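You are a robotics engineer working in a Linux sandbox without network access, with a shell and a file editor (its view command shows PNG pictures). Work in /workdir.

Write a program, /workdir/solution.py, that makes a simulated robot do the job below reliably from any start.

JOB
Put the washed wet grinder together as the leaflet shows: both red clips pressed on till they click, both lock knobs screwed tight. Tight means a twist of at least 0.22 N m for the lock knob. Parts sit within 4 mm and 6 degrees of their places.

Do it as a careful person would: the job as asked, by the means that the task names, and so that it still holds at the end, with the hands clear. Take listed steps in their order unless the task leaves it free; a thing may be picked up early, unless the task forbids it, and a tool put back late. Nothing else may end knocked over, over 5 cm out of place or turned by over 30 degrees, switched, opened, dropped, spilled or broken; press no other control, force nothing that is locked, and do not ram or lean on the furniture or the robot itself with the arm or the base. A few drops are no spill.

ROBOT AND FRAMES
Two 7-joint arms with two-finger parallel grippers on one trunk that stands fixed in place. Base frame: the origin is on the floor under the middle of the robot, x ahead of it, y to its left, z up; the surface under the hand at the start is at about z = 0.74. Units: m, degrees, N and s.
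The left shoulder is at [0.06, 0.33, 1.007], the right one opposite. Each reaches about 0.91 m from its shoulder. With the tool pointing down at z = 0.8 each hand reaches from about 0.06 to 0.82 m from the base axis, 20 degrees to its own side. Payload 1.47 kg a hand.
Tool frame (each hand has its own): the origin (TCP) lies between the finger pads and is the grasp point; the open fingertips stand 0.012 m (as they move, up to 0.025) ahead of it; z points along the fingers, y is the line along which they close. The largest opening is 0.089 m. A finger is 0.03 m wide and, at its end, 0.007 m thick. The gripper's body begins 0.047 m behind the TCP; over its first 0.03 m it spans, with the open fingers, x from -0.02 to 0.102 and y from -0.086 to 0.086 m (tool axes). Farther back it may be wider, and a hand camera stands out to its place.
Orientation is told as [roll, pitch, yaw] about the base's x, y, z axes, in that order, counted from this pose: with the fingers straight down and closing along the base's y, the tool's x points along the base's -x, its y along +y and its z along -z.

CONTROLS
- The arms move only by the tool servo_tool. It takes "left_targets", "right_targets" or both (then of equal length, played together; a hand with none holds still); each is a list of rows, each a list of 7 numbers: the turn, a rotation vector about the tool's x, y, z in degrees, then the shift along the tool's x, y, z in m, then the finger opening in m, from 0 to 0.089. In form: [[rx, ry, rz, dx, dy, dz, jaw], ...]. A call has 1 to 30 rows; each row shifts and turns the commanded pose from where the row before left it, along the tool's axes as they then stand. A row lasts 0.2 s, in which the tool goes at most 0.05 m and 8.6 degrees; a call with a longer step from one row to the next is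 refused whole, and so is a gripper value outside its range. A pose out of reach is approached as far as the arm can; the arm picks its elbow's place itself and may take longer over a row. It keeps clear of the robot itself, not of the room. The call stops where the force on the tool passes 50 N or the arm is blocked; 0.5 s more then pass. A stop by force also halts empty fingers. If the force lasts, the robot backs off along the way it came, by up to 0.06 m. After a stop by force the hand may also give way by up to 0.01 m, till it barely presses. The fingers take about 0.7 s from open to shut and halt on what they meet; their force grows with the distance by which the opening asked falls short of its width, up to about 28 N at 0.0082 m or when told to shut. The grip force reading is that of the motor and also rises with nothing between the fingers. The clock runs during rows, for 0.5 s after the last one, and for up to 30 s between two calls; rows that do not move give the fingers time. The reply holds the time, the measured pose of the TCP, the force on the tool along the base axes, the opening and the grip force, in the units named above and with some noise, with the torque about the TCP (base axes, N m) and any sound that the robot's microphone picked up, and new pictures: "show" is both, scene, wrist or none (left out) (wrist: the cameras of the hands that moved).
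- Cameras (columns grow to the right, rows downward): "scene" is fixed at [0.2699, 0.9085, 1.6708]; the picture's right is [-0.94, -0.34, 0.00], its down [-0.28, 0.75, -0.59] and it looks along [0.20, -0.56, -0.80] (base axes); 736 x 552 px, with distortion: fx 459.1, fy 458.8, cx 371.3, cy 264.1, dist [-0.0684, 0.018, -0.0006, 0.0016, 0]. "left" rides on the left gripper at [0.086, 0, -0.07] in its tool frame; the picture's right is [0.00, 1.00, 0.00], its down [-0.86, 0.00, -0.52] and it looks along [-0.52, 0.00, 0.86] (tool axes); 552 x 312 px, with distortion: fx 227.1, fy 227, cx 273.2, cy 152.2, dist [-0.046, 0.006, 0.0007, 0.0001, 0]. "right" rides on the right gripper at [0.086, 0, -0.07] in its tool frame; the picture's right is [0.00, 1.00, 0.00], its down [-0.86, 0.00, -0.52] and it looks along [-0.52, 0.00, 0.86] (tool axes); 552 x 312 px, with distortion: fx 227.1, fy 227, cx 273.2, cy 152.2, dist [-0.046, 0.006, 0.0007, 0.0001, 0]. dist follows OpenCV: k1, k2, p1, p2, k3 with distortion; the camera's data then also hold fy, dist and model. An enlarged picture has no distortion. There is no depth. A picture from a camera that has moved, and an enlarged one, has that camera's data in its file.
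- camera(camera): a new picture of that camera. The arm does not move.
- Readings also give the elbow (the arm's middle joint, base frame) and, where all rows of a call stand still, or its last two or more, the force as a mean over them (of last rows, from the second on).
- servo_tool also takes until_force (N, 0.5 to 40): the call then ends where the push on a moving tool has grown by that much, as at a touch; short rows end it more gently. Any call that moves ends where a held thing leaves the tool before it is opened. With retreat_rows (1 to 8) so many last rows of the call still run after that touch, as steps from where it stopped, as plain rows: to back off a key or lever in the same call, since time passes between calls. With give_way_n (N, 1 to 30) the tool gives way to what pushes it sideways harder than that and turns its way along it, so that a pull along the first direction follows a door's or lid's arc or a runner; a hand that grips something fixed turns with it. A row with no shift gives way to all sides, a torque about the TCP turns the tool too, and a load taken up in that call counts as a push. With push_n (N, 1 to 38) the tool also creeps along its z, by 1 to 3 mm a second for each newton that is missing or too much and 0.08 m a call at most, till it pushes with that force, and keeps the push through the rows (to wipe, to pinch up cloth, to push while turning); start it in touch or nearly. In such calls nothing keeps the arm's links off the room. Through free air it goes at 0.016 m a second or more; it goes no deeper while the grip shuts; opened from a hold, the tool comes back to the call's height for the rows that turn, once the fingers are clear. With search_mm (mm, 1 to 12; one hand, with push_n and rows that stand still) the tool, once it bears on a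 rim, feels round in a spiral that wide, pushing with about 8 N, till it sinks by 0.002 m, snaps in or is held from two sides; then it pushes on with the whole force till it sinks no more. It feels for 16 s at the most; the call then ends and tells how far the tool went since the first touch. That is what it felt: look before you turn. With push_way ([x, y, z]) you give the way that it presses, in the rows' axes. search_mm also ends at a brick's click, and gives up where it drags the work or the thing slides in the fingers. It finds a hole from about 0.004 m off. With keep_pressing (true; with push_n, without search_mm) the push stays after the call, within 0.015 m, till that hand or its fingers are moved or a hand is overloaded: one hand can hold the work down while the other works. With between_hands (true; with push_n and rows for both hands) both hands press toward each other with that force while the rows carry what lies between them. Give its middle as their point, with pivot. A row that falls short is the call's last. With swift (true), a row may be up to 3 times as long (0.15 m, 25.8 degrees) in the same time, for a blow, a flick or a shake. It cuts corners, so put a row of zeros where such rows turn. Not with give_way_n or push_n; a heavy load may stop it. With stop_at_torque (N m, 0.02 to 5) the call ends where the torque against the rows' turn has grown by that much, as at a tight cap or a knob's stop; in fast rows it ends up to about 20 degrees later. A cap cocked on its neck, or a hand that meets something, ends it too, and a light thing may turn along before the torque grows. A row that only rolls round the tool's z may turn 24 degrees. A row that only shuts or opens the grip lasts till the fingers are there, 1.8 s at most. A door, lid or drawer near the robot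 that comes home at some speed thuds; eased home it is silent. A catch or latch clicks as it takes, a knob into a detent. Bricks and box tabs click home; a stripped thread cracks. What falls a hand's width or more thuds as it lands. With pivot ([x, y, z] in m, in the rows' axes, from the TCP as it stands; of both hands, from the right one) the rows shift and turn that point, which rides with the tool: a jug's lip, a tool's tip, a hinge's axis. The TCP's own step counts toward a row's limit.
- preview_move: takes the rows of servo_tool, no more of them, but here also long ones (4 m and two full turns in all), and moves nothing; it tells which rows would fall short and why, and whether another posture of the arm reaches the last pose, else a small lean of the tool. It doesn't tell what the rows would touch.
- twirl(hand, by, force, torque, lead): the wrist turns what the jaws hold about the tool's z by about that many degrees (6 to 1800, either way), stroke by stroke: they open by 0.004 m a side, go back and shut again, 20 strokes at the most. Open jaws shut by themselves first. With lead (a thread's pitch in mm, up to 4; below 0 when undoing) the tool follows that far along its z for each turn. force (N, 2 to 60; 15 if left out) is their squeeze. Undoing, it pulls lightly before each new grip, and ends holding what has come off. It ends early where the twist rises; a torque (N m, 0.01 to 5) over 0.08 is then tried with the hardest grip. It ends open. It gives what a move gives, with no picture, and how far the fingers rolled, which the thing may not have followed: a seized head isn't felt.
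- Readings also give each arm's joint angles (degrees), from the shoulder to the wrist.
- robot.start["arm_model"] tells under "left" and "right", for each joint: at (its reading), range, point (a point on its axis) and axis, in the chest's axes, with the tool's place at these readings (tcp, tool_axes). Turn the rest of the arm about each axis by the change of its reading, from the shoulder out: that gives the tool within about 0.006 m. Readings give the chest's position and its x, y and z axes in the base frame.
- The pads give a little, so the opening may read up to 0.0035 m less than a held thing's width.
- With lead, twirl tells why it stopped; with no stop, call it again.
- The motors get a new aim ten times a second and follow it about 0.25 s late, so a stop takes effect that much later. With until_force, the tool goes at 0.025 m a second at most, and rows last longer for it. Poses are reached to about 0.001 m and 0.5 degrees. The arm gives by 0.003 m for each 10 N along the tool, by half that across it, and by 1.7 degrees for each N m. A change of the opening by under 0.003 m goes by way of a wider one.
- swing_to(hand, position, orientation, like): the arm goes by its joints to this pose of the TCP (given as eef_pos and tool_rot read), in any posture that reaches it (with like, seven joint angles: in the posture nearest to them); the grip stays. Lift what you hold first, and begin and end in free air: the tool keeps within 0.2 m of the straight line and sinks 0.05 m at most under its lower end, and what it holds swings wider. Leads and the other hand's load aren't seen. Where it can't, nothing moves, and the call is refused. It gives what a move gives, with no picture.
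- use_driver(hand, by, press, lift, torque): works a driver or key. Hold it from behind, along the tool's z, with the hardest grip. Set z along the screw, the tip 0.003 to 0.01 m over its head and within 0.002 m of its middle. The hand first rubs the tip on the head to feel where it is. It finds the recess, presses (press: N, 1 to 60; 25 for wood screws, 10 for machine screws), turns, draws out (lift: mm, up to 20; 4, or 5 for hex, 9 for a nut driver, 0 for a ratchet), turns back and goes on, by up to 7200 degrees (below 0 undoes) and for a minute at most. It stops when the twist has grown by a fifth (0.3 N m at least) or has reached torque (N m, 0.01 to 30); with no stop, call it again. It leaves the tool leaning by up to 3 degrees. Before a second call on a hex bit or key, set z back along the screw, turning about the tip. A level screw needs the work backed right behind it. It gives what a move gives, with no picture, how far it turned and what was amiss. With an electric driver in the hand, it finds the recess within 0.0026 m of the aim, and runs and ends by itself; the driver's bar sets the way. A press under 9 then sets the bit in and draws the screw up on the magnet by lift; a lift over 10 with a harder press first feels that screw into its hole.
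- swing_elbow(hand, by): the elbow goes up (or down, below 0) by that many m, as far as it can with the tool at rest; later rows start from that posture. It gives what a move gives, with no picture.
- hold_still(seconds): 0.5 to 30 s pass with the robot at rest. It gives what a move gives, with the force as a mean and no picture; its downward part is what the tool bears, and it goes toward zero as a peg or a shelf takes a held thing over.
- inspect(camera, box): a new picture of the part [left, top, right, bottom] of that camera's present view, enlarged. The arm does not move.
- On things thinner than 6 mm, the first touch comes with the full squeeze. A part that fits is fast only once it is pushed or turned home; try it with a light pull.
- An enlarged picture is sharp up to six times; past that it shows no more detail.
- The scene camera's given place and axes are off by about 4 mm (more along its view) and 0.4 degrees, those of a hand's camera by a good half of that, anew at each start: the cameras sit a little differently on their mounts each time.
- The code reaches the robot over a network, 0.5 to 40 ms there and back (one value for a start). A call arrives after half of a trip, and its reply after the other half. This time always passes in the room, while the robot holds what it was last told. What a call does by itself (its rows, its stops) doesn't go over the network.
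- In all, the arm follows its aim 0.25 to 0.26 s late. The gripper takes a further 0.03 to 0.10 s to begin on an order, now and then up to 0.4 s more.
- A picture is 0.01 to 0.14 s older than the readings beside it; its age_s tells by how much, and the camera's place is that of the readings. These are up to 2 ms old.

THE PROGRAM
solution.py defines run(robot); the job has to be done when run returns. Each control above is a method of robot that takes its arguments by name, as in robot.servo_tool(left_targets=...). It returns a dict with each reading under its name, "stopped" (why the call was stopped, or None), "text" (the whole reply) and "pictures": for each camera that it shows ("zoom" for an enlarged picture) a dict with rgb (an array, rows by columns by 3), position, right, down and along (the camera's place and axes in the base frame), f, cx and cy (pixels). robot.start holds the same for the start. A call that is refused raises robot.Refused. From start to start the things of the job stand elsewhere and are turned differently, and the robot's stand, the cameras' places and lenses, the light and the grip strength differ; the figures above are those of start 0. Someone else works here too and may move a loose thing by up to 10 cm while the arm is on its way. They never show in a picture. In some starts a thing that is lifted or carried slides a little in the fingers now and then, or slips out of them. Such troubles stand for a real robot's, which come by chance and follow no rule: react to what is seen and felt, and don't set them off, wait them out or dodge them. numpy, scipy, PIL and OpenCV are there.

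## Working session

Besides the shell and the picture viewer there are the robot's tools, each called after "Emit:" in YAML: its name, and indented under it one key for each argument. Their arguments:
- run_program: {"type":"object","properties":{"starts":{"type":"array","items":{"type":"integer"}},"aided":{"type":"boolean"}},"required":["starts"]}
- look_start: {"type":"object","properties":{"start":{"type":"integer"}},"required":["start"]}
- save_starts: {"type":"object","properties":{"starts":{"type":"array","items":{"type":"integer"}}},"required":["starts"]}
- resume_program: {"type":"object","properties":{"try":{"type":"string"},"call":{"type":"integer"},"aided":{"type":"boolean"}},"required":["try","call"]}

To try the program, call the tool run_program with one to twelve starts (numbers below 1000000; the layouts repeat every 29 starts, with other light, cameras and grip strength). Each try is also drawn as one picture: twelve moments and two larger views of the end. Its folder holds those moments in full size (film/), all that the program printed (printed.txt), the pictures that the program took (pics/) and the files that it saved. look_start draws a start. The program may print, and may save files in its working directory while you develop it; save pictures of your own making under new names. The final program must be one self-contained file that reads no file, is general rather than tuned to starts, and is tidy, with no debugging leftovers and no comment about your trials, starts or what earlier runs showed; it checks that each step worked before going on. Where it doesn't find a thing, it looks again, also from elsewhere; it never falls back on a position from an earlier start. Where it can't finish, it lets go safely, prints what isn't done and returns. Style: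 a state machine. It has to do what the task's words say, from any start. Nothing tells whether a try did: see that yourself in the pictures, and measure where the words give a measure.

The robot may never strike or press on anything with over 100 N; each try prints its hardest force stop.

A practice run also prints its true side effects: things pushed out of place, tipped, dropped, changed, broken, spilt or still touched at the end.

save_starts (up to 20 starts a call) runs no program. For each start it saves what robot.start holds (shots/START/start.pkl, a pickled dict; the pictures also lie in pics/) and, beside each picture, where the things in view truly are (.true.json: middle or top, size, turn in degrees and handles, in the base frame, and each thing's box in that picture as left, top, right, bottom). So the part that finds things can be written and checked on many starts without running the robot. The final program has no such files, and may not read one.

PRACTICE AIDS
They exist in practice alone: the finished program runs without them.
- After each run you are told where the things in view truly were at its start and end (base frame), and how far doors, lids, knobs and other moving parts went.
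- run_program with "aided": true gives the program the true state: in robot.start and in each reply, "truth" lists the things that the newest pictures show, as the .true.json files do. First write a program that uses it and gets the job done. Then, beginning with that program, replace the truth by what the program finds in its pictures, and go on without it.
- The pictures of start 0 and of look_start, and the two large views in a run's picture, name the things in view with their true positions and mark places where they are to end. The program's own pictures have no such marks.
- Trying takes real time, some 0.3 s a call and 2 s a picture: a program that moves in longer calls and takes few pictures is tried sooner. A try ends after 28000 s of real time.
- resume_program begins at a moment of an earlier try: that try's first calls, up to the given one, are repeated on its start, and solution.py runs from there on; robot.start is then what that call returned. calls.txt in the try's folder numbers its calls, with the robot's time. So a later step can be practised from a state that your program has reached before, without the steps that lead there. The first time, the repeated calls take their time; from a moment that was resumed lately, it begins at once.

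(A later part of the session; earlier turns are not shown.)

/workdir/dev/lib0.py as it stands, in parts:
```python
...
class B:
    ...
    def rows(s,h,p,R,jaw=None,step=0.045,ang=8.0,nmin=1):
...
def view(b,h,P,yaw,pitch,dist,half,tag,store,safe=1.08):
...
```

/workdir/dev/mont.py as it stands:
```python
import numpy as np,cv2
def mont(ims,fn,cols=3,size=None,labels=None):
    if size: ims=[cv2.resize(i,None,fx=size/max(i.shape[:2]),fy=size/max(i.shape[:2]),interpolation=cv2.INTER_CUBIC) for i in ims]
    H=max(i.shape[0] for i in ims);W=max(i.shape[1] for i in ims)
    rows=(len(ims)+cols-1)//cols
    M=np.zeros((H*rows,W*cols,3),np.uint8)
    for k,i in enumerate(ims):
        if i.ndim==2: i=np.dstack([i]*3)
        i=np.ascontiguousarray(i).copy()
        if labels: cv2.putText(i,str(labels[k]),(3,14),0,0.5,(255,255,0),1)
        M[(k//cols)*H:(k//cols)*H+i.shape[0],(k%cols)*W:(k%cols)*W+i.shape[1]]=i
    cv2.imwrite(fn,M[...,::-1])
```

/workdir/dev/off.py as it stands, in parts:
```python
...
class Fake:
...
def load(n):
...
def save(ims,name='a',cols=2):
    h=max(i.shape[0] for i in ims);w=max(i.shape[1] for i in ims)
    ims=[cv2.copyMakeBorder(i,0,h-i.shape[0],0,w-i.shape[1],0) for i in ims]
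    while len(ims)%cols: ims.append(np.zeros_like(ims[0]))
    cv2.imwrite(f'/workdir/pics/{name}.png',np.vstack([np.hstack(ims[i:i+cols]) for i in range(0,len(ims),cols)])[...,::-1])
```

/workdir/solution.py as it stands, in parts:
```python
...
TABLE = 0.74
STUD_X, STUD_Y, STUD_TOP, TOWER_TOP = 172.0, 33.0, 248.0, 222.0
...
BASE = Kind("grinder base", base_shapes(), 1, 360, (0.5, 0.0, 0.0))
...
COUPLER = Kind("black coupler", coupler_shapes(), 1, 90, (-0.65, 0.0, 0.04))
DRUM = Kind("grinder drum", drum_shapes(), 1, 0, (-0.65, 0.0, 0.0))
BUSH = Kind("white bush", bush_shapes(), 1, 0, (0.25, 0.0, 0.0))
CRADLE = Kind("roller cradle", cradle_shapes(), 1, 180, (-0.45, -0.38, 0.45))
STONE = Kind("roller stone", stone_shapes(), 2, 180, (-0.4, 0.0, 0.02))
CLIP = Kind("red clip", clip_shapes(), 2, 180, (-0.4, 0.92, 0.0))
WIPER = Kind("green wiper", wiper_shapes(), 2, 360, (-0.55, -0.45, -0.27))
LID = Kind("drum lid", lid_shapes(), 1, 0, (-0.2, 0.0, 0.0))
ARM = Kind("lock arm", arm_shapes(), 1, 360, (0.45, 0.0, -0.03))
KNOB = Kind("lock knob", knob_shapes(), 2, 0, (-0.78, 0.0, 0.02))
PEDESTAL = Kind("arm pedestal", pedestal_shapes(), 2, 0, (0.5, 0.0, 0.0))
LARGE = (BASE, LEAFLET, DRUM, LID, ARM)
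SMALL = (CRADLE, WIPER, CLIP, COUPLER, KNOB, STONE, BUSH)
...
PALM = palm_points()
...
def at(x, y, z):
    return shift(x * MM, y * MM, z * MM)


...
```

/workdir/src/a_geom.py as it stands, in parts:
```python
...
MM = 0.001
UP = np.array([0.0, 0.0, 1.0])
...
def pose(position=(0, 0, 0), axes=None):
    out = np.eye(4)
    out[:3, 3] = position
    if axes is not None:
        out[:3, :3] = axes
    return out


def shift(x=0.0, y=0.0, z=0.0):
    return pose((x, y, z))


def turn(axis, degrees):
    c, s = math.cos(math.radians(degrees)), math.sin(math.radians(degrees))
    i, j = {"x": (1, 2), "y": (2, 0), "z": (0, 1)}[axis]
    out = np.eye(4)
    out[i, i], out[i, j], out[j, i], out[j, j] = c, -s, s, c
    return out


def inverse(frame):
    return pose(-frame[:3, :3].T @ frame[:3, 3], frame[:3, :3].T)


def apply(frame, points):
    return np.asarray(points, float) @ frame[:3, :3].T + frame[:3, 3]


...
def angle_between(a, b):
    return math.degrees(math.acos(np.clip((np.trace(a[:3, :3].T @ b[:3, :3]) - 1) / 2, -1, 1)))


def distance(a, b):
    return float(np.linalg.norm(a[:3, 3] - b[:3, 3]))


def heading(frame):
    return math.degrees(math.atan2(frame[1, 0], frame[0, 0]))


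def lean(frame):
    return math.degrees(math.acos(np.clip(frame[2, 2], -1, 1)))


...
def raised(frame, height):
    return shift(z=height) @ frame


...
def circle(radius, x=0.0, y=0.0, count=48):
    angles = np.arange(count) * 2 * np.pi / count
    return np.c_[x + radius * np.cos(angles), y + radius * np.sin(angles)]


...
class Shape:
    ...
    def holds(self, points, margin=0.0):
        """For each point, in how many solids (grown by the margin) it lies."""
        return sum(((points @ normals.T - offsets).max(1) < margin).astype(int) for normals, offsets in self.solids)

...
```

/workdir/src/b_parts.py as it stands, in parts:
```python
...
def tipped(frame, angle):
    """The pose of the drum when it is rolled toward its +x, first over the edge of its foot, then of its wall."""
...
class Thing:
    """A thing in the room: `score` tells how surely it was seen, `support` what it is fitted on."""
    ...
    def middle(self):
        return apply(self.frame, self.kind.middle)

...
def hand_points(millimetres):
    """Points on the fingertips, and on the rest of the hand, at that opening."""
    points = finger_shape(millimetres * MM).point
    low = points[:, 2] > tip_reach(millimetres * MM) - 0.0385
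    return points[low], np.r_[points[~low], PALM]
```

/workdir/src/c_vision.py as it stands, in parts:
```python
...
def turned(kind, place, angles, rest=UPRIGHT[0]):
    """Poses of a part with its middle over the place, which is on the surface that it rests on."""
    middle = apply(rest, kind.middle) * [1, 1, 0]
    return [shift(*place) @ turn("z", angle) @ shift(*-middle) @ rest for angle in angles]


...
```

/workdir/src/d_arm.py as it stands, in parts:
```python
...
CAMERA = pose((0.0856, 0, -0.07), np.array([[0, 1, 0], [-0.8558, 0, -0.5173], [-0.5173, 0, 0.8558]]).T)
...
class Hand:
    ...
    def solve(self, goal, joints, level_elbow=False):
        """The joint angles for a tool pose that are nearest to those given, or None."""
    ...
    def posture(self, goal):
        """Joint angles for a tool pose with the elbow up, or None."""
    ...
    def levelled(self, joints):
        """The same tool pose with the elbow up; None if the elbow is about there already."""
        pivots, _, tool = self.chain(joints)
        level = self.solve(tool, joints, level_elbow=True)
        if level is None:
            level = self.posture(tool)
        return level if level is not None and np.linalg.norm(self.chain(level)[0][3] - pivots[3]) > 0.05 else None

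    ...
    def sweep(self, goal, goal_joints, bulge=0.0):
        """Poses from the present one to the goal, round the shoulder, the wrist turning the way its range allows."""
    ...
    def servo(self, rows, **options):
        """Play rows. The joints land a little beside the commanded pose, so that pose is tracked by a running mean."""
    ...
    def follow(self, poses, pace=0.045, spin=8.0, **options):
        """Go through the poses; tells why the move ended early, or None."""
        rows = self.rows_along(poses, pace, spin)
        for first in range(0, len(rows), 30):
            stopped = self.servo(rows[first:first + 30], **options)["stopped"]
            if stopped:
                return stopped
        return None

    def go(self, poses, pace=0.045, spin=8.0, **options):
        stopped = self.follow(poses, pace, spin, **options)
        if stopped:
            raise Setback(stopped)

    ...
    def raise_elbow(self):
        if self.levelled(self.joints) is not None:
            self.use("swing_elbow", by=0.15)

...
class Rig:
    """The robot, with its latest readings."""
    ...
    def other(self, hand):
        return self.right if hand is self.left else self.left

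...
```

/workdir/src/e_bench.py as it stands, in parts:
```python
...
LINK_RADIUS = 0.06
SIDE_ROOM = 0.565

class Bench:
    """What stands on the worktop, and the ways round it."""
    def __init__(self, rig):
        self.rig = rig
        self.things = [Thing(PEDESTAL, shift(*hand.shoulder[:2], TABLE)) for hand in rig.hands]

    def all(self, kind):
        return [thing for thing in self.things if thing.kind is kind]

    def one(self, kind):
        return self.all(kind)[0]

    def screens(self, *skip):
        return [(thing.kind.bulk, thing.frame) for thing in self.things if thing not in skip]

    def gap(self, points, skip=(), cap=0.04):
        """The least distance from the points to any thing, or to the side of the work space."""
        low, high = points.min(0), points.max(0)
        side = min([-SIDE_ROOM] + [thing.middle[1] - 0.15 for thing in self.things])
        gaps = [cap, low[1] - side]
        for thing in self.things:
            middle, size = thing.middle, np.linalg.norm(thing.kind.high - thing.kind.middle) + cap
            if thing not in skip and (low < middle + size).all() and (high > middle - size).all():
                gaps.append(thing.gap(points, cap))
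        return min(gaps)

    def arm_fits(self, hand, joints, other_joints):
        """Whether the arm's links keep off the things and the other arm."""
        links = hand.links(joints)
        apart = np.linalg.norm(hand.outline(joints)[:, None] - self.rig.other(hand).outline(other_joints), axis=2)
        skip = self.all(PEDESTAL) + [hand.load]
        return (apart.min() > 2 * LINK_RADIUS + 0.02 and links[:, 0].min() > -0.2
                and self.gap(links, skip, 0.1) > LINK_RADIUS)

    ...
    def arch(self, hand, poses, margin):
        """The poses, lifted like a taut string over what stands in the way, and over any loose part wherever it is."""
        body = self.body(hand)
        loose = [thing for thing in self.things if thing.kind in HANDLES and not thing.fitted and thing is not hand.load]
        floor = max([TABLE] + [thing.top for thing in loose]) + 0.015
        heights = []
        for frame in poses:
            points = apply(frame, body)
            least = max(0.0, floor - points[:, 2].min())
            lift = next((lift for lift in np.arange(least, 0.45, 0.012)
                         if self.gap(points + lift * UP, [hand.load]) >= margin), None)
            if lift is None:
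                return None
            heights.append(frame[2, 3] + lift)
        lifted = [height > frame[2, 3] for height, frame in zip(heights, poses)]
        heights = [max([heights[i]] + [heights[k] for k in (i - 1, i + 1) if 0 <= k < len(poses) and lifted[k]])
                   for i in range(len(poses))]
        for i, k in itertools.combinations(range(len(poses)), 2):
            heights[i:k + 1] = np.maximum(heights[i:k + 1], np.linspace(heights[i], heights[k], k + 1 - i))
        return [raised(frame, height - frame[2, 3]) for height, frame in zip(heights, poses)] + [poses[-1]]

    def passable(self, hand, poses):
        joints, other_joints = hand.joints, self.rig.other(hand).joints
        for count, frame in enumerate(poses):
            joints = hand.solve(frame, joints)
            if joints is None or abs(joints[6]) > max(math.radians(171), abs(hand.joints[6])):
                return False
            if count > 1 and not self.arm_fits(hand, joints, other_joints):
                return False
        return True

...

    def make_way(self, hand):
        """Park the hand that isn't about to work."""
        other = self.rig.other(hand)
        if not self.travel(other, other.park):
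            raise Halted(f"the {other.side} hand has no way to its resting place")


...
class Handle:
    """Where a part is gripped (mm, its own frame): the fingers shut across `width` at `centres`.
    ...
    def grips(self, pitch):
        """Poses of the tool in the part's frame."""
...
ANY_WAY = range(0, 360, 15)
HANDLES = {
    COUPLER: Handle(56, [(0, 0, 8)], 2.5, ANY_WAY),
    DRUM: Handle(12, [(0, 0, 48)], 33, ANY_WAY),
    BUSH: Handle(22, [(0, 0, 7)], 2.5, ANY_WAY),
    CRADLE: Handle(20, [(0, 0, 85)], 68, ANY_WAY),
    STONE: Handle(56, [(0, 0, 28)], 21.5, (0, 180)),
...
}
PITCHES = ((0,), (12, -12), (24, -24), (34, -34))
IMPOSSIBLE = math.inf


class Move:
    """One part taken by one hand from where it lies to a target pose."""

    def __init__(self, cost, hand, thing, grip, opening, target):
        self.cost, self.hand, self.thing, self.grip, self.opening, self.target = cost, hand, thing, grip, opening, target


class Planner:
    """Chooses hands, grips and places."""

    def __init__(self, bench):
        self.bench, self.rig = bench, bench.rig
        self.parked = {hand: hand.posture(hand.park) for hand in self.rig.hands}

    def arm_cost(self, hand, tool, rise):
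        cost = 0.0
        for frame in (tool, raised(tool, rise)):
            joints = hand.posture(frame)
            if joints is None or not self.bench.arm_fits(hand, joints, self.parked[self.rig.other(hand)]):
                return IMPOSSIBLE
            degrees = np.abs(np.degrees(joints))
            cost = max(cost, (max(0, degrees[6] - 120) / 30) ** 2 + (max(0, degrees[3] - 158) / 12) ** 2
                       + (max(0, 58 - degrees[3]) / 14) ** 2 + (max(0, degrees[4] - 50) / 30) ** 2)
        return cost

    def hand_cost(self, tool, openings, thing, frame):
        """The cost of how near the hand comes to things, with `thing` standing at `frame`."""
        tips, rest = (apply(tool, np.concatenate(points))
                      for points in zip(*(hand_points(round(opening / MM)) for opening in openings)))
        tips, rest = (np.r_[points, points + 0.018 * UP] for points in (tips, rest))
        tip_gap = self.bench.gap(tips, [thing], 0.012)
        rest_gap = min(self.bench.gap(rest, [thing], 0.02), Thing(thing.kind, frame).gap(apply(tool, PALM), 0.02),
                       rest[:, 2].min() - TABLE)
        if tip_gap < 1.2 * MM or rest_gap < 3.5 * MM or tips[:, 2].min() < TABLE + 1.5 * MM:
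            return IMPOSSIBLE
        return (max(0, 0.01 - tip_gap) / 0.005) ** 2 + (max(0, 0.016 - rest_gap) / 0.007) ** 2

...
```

```bash
cd /workdir; grep -c "out of reach" runs/01[4-7]*/log.txt runs/019*/log.txt runs/020*/log.txt; python3 - <<'E'
p='/workdir/src/d_arm.py';s=open(p).read()
s=s.replace('''            stopped = self.servo(rows[first:first + 30], **options)["stopped"]
            if stopped:
                return stopped
''','''            reply = self.servo(rows[first:first + 30], **options)
            if reply["stopped"] or "out of reach" in reply["text"]:
                return reply["stopped"] or "the arm fell short"
''')
open(p,'w').write(s)

p='/workdir/src/e_bench.py';s=open(p).read()
s=s.replace("Halted","Setback").replace("SIDE_ROOM = 0.565","SIDE_ROOM = 0.47")
s=s.replace('''    def screens(self, *skip):''','''    def loose(self, *kinds):
        return [thing for thing in self.things if thing.kind in (kinds or HANDLES) and not thing.support]

    def missing(self):
        return [kind for kind in LARGE + SMALL if len(self.all(kind)) < kind.count]

    def correct(self, thing, frame):
        """Take a new pose for a thing, and for all that is fitted on it."""
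        change = frame @ inverse(thing.frame)
        for rider in self.things:
            if rider.support is thing:
                self.correct(rider, change @ rider.frame)
        thing.frame = frame

    def screens(self, *skip):''')
s=s.replace('''[thing.middle[1] - 0.15 for thing in self.things])''','''[thing.middle[1] - 0.17 for thing in self.things if thing.kind is not PEDESTAL])''')
s=s.replace('''        loose = [thing for thing in self.things if thing.kind in HANDLES and not thing.fitted and thing is not hand.load]
        floor = max([TABLE] + [thing.top for thing in loose]) + 0.015
''','''        floor = max([TABLE] + [thing.top for thing in self.loose() if thing is not hand.load]) + 0.015
''')
a=s.index("    def passable(");b=s.index("    def make_way(")
s=s[:a]+'''    def legs(self, hand, poses):
        """The poses, cut where the elbow has to be swung up again; None if the arm can't follow them."""
        joints, other_joints, legs = hand.joints, self.rig.other(hand).joints, [[]]
        for count, frame in enumerate(poses):
            joints = hand.solve(frame, joints)
            if joints is None or abs(joints[6]) > max(math.radians(171), abs(hand.joints[6])):
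                return None
            if count > 1 and not self.arm_fits(hand, joints, other_joints):
                return None
            legs[-1].append(frame)
            level = hand.levelled(joints) if count % 3 == 2 and count < len(poses) - 3 else None
            if level is not None:
                joints = level
                legs.append([])
        return legs

    def route(self, hand, goal):
        """A clear way for the hand to the goal, in legs, or None."""
        goal_joints = hand.posture(goal)
        if goal_joints is None:
            return None
        for margin, bulge in itertools.product((0.03, 0.014), (0.0, -0.08, 0.07, -0.16)):
            poses = self.arch(hand, hand.sweep(goal, goal_joints, bulge), margin)
            legs = poses and self.legs(hand, poses)
            if legs:
                return legs
        return None

    def travel(self, hand, goal):
        """Take the hand to the goal; tells whether there was a way."""
        if distance(hand.tool, goal) < 3 * MM and angle_between(hand.tool, goal) < 1:
            return True
        hand.raise_elbow()
        legs = self.route(hand, goal)
        for poses in legs or ():
            hand.go(poses, 0.035 if hand.load else 0.048, 7.0 if hand.load else 8.4)
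            hand.raise_elbow()
        return bool(legs)

'''+s[b:]
s=s.replace('''        self.things = [Thing(PEDESTAL, shift(*hand.shoulder[:2], TABLE)) for hand in rig.hands]
''','''        self.things = [Thing(PEDESTAL, shift(*hand.shoulder[:2], TABLE)) for hand in rig.hands]
        self.extent = None
''')
s=s.replace("    DRUM: Handle(12, [(0, 0, 48)], 33, ANY_WAY),","    DRUM: Handle(6, [(-100.5, 0, 100)], 74, (90, 270)),")
a=s.index("PITCHES = ((0,)")
s=s[:a]+'''PITCHES = ((0,), (12, -12), (24, -24), (34, -34))
IMPOSSIBLE = math.inf
RELEASE = 0.008
HANGING = 58.0


def alike(kind, frame):
    """The poses in which a part looks the same."""
    return [frame @ turn("z", angle) for angle in range(0, 360, kind.period or 15)]


class Move:
    """One part taken by one hand from where it lies to a target pose."""

    def __init__(self, cost, hand, thing, grip, opening, target):
        self.cost, self.hand, self.thing, self.grip, self.opening, self.target = cost, hand, thing, grip, opening, target
        self.origin = thing.frame


def cheapest(moves):
    return min(filter(None, moves), key=lambda move: move.cost, default=None)


class Planner:
    """Chooses hands, grips and places."""

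    def __init__(self, bench):
        self.bench, self.rig = bench, bench.rig
        self.parked = {hand: hand.posture(hand.park) for hand in self.rig.hands}
        self.failed = []

    def arm_cost(self, hand, tool, rise):
        cost = 0.0
        for frame in (tool, raised(tool, rise)):
            joints = hand.posture(frame)
            if joints is None or not self.bench.arm_fits(hand, joints, self.parked[self.rig.other(hand)]):
                return IMPOSSIBLE
            degrees = np.abs(np.degrees(joints))
            cost = max(cost, (max(0, degrees[6] - 120) / 30) ** 2 + (max(0, degrees[3] - 158) / 12) ** 2
                       + (max(0, 58 - degrees[3]) / 14) ** 2 + (max(0, degrees[4] - 50) / 30) ** 2)
        return cost

    def hand_cost(self, tool, openings, thing, frame):
        """The cost of how near the hand comes to things, with `thing` standing at `frame`, and of a poor view."""
        tips, rest = (apply(tool, np.concatenate(points))
                      for points in zip(*(hand_points(round(opening / MM)) for opening in openings)))
        tips, rest = (np.r_[points, points + 0.018 * UP] for points in (tips, rest))
        tip_gap = self.bench.gap(tips, [thing], 0.012)
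        rest_gap = min(self.bench.gap(rest, [thing], 0.02), Thing(thing.kind, frame).gap(apply(tool, PALM), 0.02),
                       rest[:, 2].min() - TABLE)
        if tip_gap < 1.2 * MM or rest_gap < 3.5 * MM or tips[:, 2].min() < TABLE + 1.5 * MM:
            return IMPOSSIBLE
        slant = 180 - lean(tool @ CAMERA)
        return (max(0, 0.01 - tip_gap) / 0.005) ** 2 + (max(0, 0.016 - rest_gap) / 0.007) ** 2 + max(0, slant - 35) / 15

    def history_cost(self, hand, tool):
        """Grips like those that have failed cost more."""
        return sum(3 for other, tried in self.failed if other is hand and angle_between(tool, tried) < 40)

    def pick_cost(self, hand, thing, grip):
        """The cost of taking the thing with this grip, and the best opening."""
        tool, width = thing.frame @ grip, HANDLES[thing.kind].width
        cost = self.arm_cost(hand, tool, 0.12) + self.history_cost(hand, tool)
        if cost == IMPOSSIBLE:
            return cost, None
        return min((cost + extra + self.hand_cost(tool, (width, width + spare), thing, thing.frame), width + spare)
                   for spare, extra in ((0.018, 0.0), (0.009, 0.6)))

    def put_cost(self, hand, thing, grip, target, rise):
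        tool, width = target @ grip, HANDLES[thing.kind].width
        cost = self.arm_cost(hand, tool, rise)
        return cost if cost == IMPOSSIBLE else cost + self.hand_cost(tool, (width, width + RELEASE), thing, target)

    def best_move(self, hands, thing, targets, rise, pitches=PITCHES):
        """The best way to take the thing to any of the target poses, or None; `hands` maps each to its cost."""
        best, least = None, IMPOSSIBLE
        for tier, group in enumerate(pitches):
            for hand, pitch in itertools.product(hands, group):
                start = 0.8 * tier + hands[hand]
                if start >= least:
                    continue
                picks = [(*self.pick_cost(hand, thing, grip), grip) for grip in HANDLES[thing.kind].grips(pitch)]
                puts = {}
                for cost, opening, grip in sorted(picks, key=lambda pick: pick[0]):
                    for target in targets:
                        if start + cost < least:
                            key = tuple(np.round(target @ grip, 3).flat)
                            if key not in puts:
                                puts[key] = self.put_cost(hand, thing, grip, target, rise)
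                            total = start + cost + puts[key] + angle_between(thing.frame, target) / 600
                            if total < least:
                                best, least = Move(total, hand, thing, grip, opening, target), total
        return best

    def free_spots(self, thing):
        """Places among the parts with room round them, those in easy reach of both hands first."""
        low, high = self.bench.extent
        spots = [np.array([x, y, TABLE]) for x in np.arange(low[0] + 0.02, high[0], 0.025)
                 for y in np.arange(low[1], high[1], 0.025)]
        ring = np.c_[circle(thing.kind.radius, count=12), np.full(12, 0.005)]
        ring = np.r_[ring, ring * [0.5, 0.5, 1], [[0, 0, 0.005]]]
        ranked = []
        for spot in spots:
            room = self.bench.gap(spot + ring, [thing], 0.07)
            strain = sum((np.linalg.norm((spot - hand.shoulder)[:2]) - 0.48) ** 2 for hand in self.rig.hands)
            if room > 0.02 and spot[0] - thing.kind.radius > low[0] - 0.02:
                ranked.append((30 * strain + 20 * (0.07 - room), spot))
        kept = []
        for _, spot in sorted(ranked, key=lambda item: item[0]):
            if all(np.linalg.norm(spot - other) > 0.05 for other in kept):
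                kept.append(spot)
        return kept

    def relay(self, fitters, thing, targets, rise, pitches):
        """A move to a free spot from which the thing can be taken on to a target, or None."""
        kind, origin, best = thing.kind, thing.frame, None
        angles = range(0, kind.period, 45) if kind.period > 90 else [heading(origin)]
        for spot in self.free_spots(thing)[:8]:
            for staged in turned(kind, spot, angles):
                thing.frame = staged
                onward = self.best_move(fitters, thing, targets, rise, pitches[:2])
                thing.frame = origin
                if onward and (best is None or onward.cost < best.cost):
                    move = self.best_move(dict.fromkeys(self.rig.hands, 2.5), thing, alike(kind, staged), 0.05)
                    if move:
                        move.cost += onward.cost
                        best = cheapest([best, move])
            if best:
                return best
        return None

    def rolling_cost(self, hand, drum, frame, grip):
        """The cost of rolling the drum over its edge between standing at `frame` and hanging from the hand."""
        edge = apply(frame, [0.104, 0, -0.02])
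        if edge[2] < TABLE:
            borne = edge[0] > self.bench.extent[0][0] - 0.02
        else:
            base = self.bench.one(BASE)
            borne = BASE.bulk.holds(apply(inverse(base.frame), [edge]), -0.011)[0]
        cost = self.hand_cost(frame @ grip, (0.004, 0.024), drum, frame) if borne else IMPOSSIBLE
        for angle in np.linspace(0, HANGING, 4):
            if cost < IMPOSSIBLE:
                points = apply(tipped(frame, angle), DRUM.bulk.point)
                points = points[(points[:, 2] > frame[2, 3] + 0.025) | (edge[2] < TABLE)]
                gap = self.bench.gap(points, [drum, self.bench.one(COUPLER)], 0.025)
                cost += IMPOSSIBLE if angle and gap < 0.004 else ((0.025 - gap) / 0.02) ** 2
                cost += self.arm_cost(hand, tipped(frame, angle) @ grip, 0.1) / 4
        return cost

    def rolling_move(self, hands, drum, targets):
        """The drum is too heavy to be held level by friction, so it is rolled up, carried hanging and rolled down."""
        moves = []
        for hand, grip in itertools.product(hands, HANDLES[DRUM].grips(0)):
            ups = [(self.rolling_cost(hand, drum, frame, grip) + self.history_cost(hand, frame @ grip), frame)
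                   for frame in alike(DRUM, drum.frame)]
            downs = [(self.rolling_cost(hand, drum, on_foot(target), grip), target) for target in targets]
            for (up, origin), (down, target) in itertools.product(ups, downs):
                if up + down < IMPOSSIBLE:
                    moves.append(Move(up + down + angle_between(origin, target) / 200, hand, drum, grip, 0.024, target))
                    moves[-1].origin = origin
        return cheapest(moves)


def on_foot(target):
    """Where the drum would stand on its foot; on the coupler it sits a little higher."""
    return raised(target, -3 * MM) if target[2, 3] > TABLE + 0.04 else target
'''
open(p,'w').write(s)
E
cat > src/f_steps.py <<'E'


# ---------------------------------------------------------------- the leaflet's steps

class Step:
    """A part's `seats` are poses in the frame of its `support`.

    It slides on over the last `entry` mm, of which the last `thread` mm are screwed."""

    def __init__(self, kind, support, seats, entry, thread=0):
        self.kind, self.support, self.seats, self.entry, self.thread = kind, support, seats, entry * MM, thread * MM
        self.pitches = PITCHES[:1] if thread else PITCHES


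def both_sides(frame):
    return [frame, turn("z", 180) @ frame]


STEPS = (
    Step(COUPLER, BASE, [at(0, 0, 85)], 13),
    Step(DRUM, BASE, [at(0, 0, 87)], 8),
    Step(BUSH, DRUM, [at(0, 0, 27)], 42),
    Step(CRADLE, DRUM, [at(0, 0, 33)], 31),
    Step(STONE, CRADLE, both_sides(at(49, 0, -6)), 44),
    Step(CLIP, CRADLE, both_sides(at(79.25, 0, 53)), 9),
    Step(WIPER, CRADLE, both_sides(at(0, 60, 7.4)), 27),
    Step(LID, DRUM, [at(0, 0, 103)], 48),
    Step(ARM, BASE, [at(0, 0, TOWER_TOP)], 26),
    Step(KNOB, BASE, [at(STUD_X, y, 235) for y in (-STUD_Y, STUD_Y)], 13, 8),
)
E
cat > dev/plan_test.py <<'E'
exec(open('/workdir/dev/off.py').read())
for n in map(int,sys.argv[1].split(',')):
    V,things,log=load(n);rig=Rig(Fake(n));bench=Bench(rig);bench.things+=things;pl=Planner(bench)
    P=np.array([t.middle[:2] for t in things]);bench.extent=P.min(0),P.max(0)
    out=[];T0=time.time();H={rig.left:0,rig.right:1.5}
    for step in STEPS:
        seats=list(step.seats)
        while seats:
            t0=time.time()
            sup=bench.one(step.support).frame
            if step.kind is CRADLE: sup=pose(sup[:3,3],bench.one(BASE).frame[:3,:3])
            targets=[f for s in seats for f in alike(step.kind,sup@s)]
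            L=bench.loose(step.kind);txt='';rise=step.entry+0.06
            if step.kind is DRUM: mv=pl.rolling_move(H,L[0],targets)
            else:
                mv=cheapest(pl.best_move(H,th,targets,rise,step.pitches) for th in L)
                if mv is None or mv.cost>8:
                    r=cheapest(pl.relay(H,th,targets,rise,step.pitches) for th in L)
                    if r and (mv is None or r.cost<mv.cost):
                        th=r.thing;th.frame=r.target;txt=f'RELAY({r.hand.side[0]},{r.cost:.1f},p{180-lean(r.grip):.0f},{th.middle[:2].round(2)})';mv=pl.best_move(H,th,targets,rise,step.pitches)
            th=mv.thing if mv else L[0]
            if mv is None: out.append(f'{step.kind.name.split()[1]} FAIL');th.frame=targets[0]
            else:
                th.frame=mv.target;out.append(f'{step.kind.name.split()[1]} {txt}{mv.hand.side[0]} {mv.cost:.1f}'+(f' p{180-lean(mv.grip):.0f}' if lean(mv.grip)<179 else ''))
            th.support=bench.one(step.support);seats.pop(int(np.argmin([distance(sup@s,th.frame) for s in seats])))
    print(n,round(time.time()-T0),'s:',' | '.join(out),flush=True)
E
export OMP_NUM_THREADS=1 OPENBLAS_NUM_THREADS=1; (python3 dev/plan_test.py 0,1,2,3,4,5,6,7 > /tmp/o1 2>&1 &) ; timeout 570 python3 dev/plan_test.py 8,9,10,11,12,13,14 > /tmp/o2 2>&1; cat /tmp/o1 /tmp/o2
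```

```text
runs/014_start2/log.txt:7
runs/014_start7/log.txt:8
runs/015_start2/log.txt:0
runs/016_start10/log.txt:3
runs/016_start2/log.txt:4
runs/016_start4/log.txt:1
runs/016_start7/log.txt:1
runs/017_start4/log.txt:0
runs/019_start4/log.txt:0
runs/020_start2/log.txt:0
0 45 s: coupler l 1.8 | drum l 0.7 | bush l 5.0 | cradle l 0.8 p12 | stone r 4.0 | stone RELAY(r,5.1,p0,[ 0.31 -0.11])l 2.6 | clip l 3.9 p12 | clip FAIL | wiper l 1.5 | wiper l 2.8 | lid l 0.3 | arm r 1.5 | knob l 0.6 | knob r 2.5
1 25 s: coupler r 3.4 | drum l 0.5 | bush r 5.9 p12 | cradle l 0.0 | stone l 2.6 | stone RELAY(r,5.1,p0,[ 0.41 -0.1 ])l 2.5 | clip r 7.8 p24 | clip RELAY(r,10.1,p34,[ 0.41 -0.07])l 3.0 p12 | wiper l 1.6 | wiper l 1.6 | lid l 0.3 | arm r 1.6 | knob r 2.3 | knob RELAY(l,6.2,p24,[ 0.41 -0.07])r 2.1
2 23 s: coupler l 3.5 | drum l 0.7 | bush l 3.6 | cradle r 2.4 p12 | stone r 4.0 | stone RELAY(l,6.9,p12,[ 0.4  -0.13])l 2.5 | clip l 2.0 | clip l 5.2 p24 | wiper l 1.6 | wiper l 3.5 | lid l 0.3 | arm r 1.8 | knob r 2.1 | knob r 2.1
3 58 s: coupler l 1.9 | drum l 0.6 | bush l 3.6 | cradle l 0.0 | stone RELAY(r,5.0,p0,[ 0.43 -0.08])l 2.5 | stone RELAY(r,5.4,p0,[ 0.43 -0.08])l 2.7 | clip l 2.0 | clip FAIL | wiper l 1.6 | wiper l 1.7 | lid l 0.3 | arm r 3.2 p24 | knob r 2.1 | knob RELAY(r,3.1,p0,[ 0.36 -0.06])l 0.6
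4 35 s: coupler l 3.4 | drum l 0.5 | bush l 8.1 p24 | cradle r 2.6 p12 | stone l 3.5 | stone r 4.3 | clip l 2.0 | clip l 3.0 | wiper l 1.6 | wiper l 1.7 | lid l 0.3 | arm r 1.8 | knob r 2.1 | knob r 2.1
5 73 s: coupler r 3.2 | drum l 0.6 | bush l 5.1 | cradle l 0.8 p12 | stone r 4.3 | stone FAIL | clip l 4.5 p24 | clip FAIL | wiper l 1.5 | wiper l 2.5 | lid l 0.3 | arm r 1.6 | knob r 2.2 | knob r 2.2
8 56 s: coupler l 1.8 | drum l 0.5 | bush l 4.6 | cradle l 0.0 | stone RELAY(r,5.1,p0,[ 0.41 -0.05])l 2.6 | stone FAIL | clip l 2.7 | clip l 10.1 p34 | wiper l 1.6 | wiper l 4.3 p12 | lid l 1.1 p12 | arm r 4.2 p34 | knob RELAY(r,3.1,p0,[ 0.41 -0.03])l 0.6 | knob RELAY(r,3.2,p0,[ 0.41 -0.03])l 0.7
9 40 s: coupler l 3.9 | drum l 0.5 | bush r 5.9 p12 | cradle l 0.0 | stone r 4.2 | stone RELAY(l,7.4,p12,[ 0.32 -0.1 ])l 2.5 | clip l 2.7 | clip FAIL | wiper l 1.6 | wiper l 1.7 | lid l 0.3 | arm l 0.1 | knob r 2.1 | knob RELAY(r,6.9,p12,[ 0.42 -0.07])r 2.1
10 19 s: coupler r 3.4 | drum l 0.5 | bush r 5.9 p12 | cradle l 0.0 | stone l 2.5 | stone r 4.0 | clip l 4.6 p12 | clip l 7.5 p34 | wiper l 1.5 | wiper l 1.7 | lid l 0.3 | arm r 1.6 | knob r 2.1 | knob RELAY(r,6.9,p12,[ 0.41 -0.08])r 2.1
11 21 s: coupler l 2.7 | drum l 0.5 | bush l 3.8 | cradle l 1.9 p12 | stone r 6.7 | stone RELAY(l,6.9,p12,[ 0.46 -0.13])l 2.5 | clip l 2.0 | clip l 7.3 p24 | wiper l 1.7 | wiper l 1.7 | lid l 1.1 p12 | arm r 2.6 p12 | knob l 0.6 | knob r 2.2
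12 37 s: coupler l 2.4 | drum l 0.5 | bush l 5.0 | cradle l 0.0 | stone r 4.6 | stone FAIL | clip l 2.8 | clip r 5.2 p24 | wiper l 1.6 | wiper l 1.7 | lid l 0.6 | arm r 1.9 | knob r 2.1 | knob RELAY(r,5.0,p12,[ 0.3 -0. ])l 0.7
13 31 s: coupler l 2.5 p12 | drum l 0.9 | bush l 3.7 | cradle l 0.0 | stone RELAY(r,5.1,p0,[ 0.44 -0.05])l 2.5 | stone RELAY(r,5.1,p0,[ 0.44 -0.05])l 2.6 | clip l 2.5 | clip l 3.0 p12 | wiper l 1.6 | wiper l 1.9 | lid l 2.4 p34 | arm l 1.9 p24 | knob RELAY(r,3.1,p0,[ 0.44 -0.02])l 0.6 | knob RELAY(r,3.2,p0,[ 0.44 -0.02])l 0.7
14 66 s: coupler l 2.5 p12 | drum l 0.7 | bush l 3.7 | cradle l 0.0 | stone RELAY(r,5.0,p0,[ 0.4  -0.13])l 2.5 | stone RELAY(r,7.2,p12,[ 0.4  -0.13])l 2.7 | clip l 2.1 | clip FAIL | wiper l 1.6 | wiper l 6.5 p12 | lid l 1.1 p12 | arm r 3.1 p24 | knob r 2.2 | knob FAIL
```

```bash
cd /workdir; grep -h "out of reach" runs/016*/log.txt | sed 's/F\[.*w[0-9.]* //' | cut -c1-260; export OMP_NUM_THREADS=1 OPENBLAS_NUM_THREADS=1; cat > /tmp/t6.py <<'E'
exec(open('/workdir/dev/off.py').read())
def setup(n,upto):
    V,things,log=load(n);rig=Rig(Fake(n));bench=Bench(rig);bench.things+=things;pl=Planner(bench)
    P=np.array([t.middle[:2] for t in things]);bench.extent=P.min(0),P.max(0)
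    for step in STEPS:
        if step.kind is upto: return rig,bench,pl,step
        for t,s in zip(bench.all(step.kind),step.seats):
            t.support=bench.one(step.support);t.frame=t.support.frame@s
ims=[]
for n,kind in ((0,CLIP),(3,CLIP),(5,CLIP),(9,CLIP),(14,CLIP),(5,STONE),(8,STONE),(12,STONE),(14,KNOB)):
    rig,bench,pl,step=setup(n,kind)
    im=np.full((330,330,3),255,np.uint8)
    for t in bench.loose(kind):
        res=[]
        for h in rig.hands:
            for p in (0,12,-12,24,-24,34,-34,45,-45):
                for g in HANDLES[kind].grips(p)[::1 if kind is not KNOB else 3]:
                    w=HANDLES[kind].width;a=pl.arm_cost(h,t.frame@g,0.12);c=pl.hand_cost(t.frame@g,(w,w+0.009),t,t.frame)
                    res.append((a+c,h.side[0],p,a,c))
        ok=[r for r in sorted(res) if r[0]<99]
        print(n,kind.name,t.middle[:2].round(3),round(heading(t.frame)),[(r[1],r[2],round(r[0],1)) for r in ok[:3]],'hand ok',sum(r[4]<99 for r in res)//2,'arm ok',sum(r[3]<99 for r in res))
        if not ok or 'c0' not in globals(): c0=t.middle
    for t in bench.things:
        for cs in t.kind.bulk.corners:
            P=apply(t.frame,cs)-c0;q=np.c_[165-P[:,1]*700,165-P[:,0]*700].astype(np.int32);cv2.polylines(im,[cv2.convexHull(q)],True,(255,0,0) if t.kind is kind else (0,0,0))
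    cv2.putText(im,f'{n}',(5,15),0,0.5,(0,0,255));ims.append(im);del c0
save(ims,cols=3)
E
python3 /tmp/t6.py
```

```text
  1 t1 swing r n0 {'by': 0.15} p[498.8 -392.0 331.6] 1
  26 t41 swing l n0 {'by': 0.15} p[432.8 59.1 336.5] 1
  40 t61 swing r n0 {'by': 0.15} p[448.4 57.5 339.4] 1
  1 t2 swing r n0 {'by': 0.15} p[376.7 -269.7 393.2] 1
  8 t15 swing l n0 {'by': 0.15} p[463.8 181.5 285.9] 1
  52 t78 swing r n0 {'by': 0.15} p[307.2 288.4 52.9] 1
  273 t404 swing r n0 {'by': 0.15} p[501.3 243.1 249.7] 1
  1 t1 swing r n0 {'by': 0.15} p[425.9 -181.1 314.4] 1
  3 t8 swing l n0 {'by': 0.15} p[417.0 200.0 311.0] 1
0 red clip [0.3   0.287] -77 [] hand ok 0 arm ok 12
0 red clip [ 0.403 -0.037] -56 [('r', 34, np.float64(0.3)), ('r', 34, np.float64(0.3)), ('l', -12, 0.5)] hand ok 16 arm ok 27
3 red clip [0.38  0.052] -91 [('l', 45, np.float64(4.9)), ('l', -45, 6.1), ('r', 45, np.float64(7.2))] hand ok 2 arm ok 56
3 red clip [0.345 0.005] 62 [('l', 0, 0.0), ('l', 0, 0.0), ('l', 0, 0.0)] hand ok 31 arm ok 40
5 red clip [0.336 0.102] 107 [] hand ok 0 arm ok 54
5 red clip [ 0.335 -0.02 ] 67 [('r', 34, np.float64(0.1)), ('r', 34, np.float64(0.1)), ('l', 24, np.float64(0.9))] hand ok 13 arm ok 40
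9 red clip [0.284 0.127] 178 [('r', 0, 0.0), ('r', 0, 0.0), ('r', 12, 0.0)] hand ok 21 arm ok 36
9 red clip [0.299 0.274] 122 [] hand ok 4 arm ok 4
14 red clip [0.385 0.007] 149 [('l', 12, 0.0), ('l', 12, 0.0), ('r', 0, 0.0)] hand ok 30 arm ok 39
14 red clip [0.434 0.195] 91 [] hand ok 0 arm ok 44
5 roller stone [ 0.458 -0.12 ] -90 [('r', 0, 0.0), ('r', 24, 0.0), ('r', 34, np.float64(0.3))] hand ok 10 arm ok 12
5 roller stone [ 0.713 -0.005] 158 [] hand ok 13 arm ok 0
8 roller stone [0.779 0.052] -133 [] hand ok 8 arm ok 4
8 roller stone [ 0.393 -0.238] 164 [('r', 0, 0.0), ('r', 12, np.float64(0.1)), ('r', -12, 0.5)] hand ok 18 arm ok 17
12 roller stone [ 0.674 -0.013] 84 [] hand ok 0 arm ok 8
12 roller stone [ 0.343 -0.353] -173 [('r', 0, np.float64(0.5)), ('r', -12, 0.5), ('r', -24, 1.3)] hand ok 18 arm ok 6
14 lock knob [ 0.452 -0.43 ] 109 [('r', 0, 0.0), ('r', 0, 0.0), ('r', 0, 0.0)] hand ok 69 arm ok 52
14 lock knob [ 0.56  -0.368] -137 [('r', 0, 0.0), ('r', 0, 0.0), ('r', 0, 0.0)] hand ok 71 arm ok 62
```

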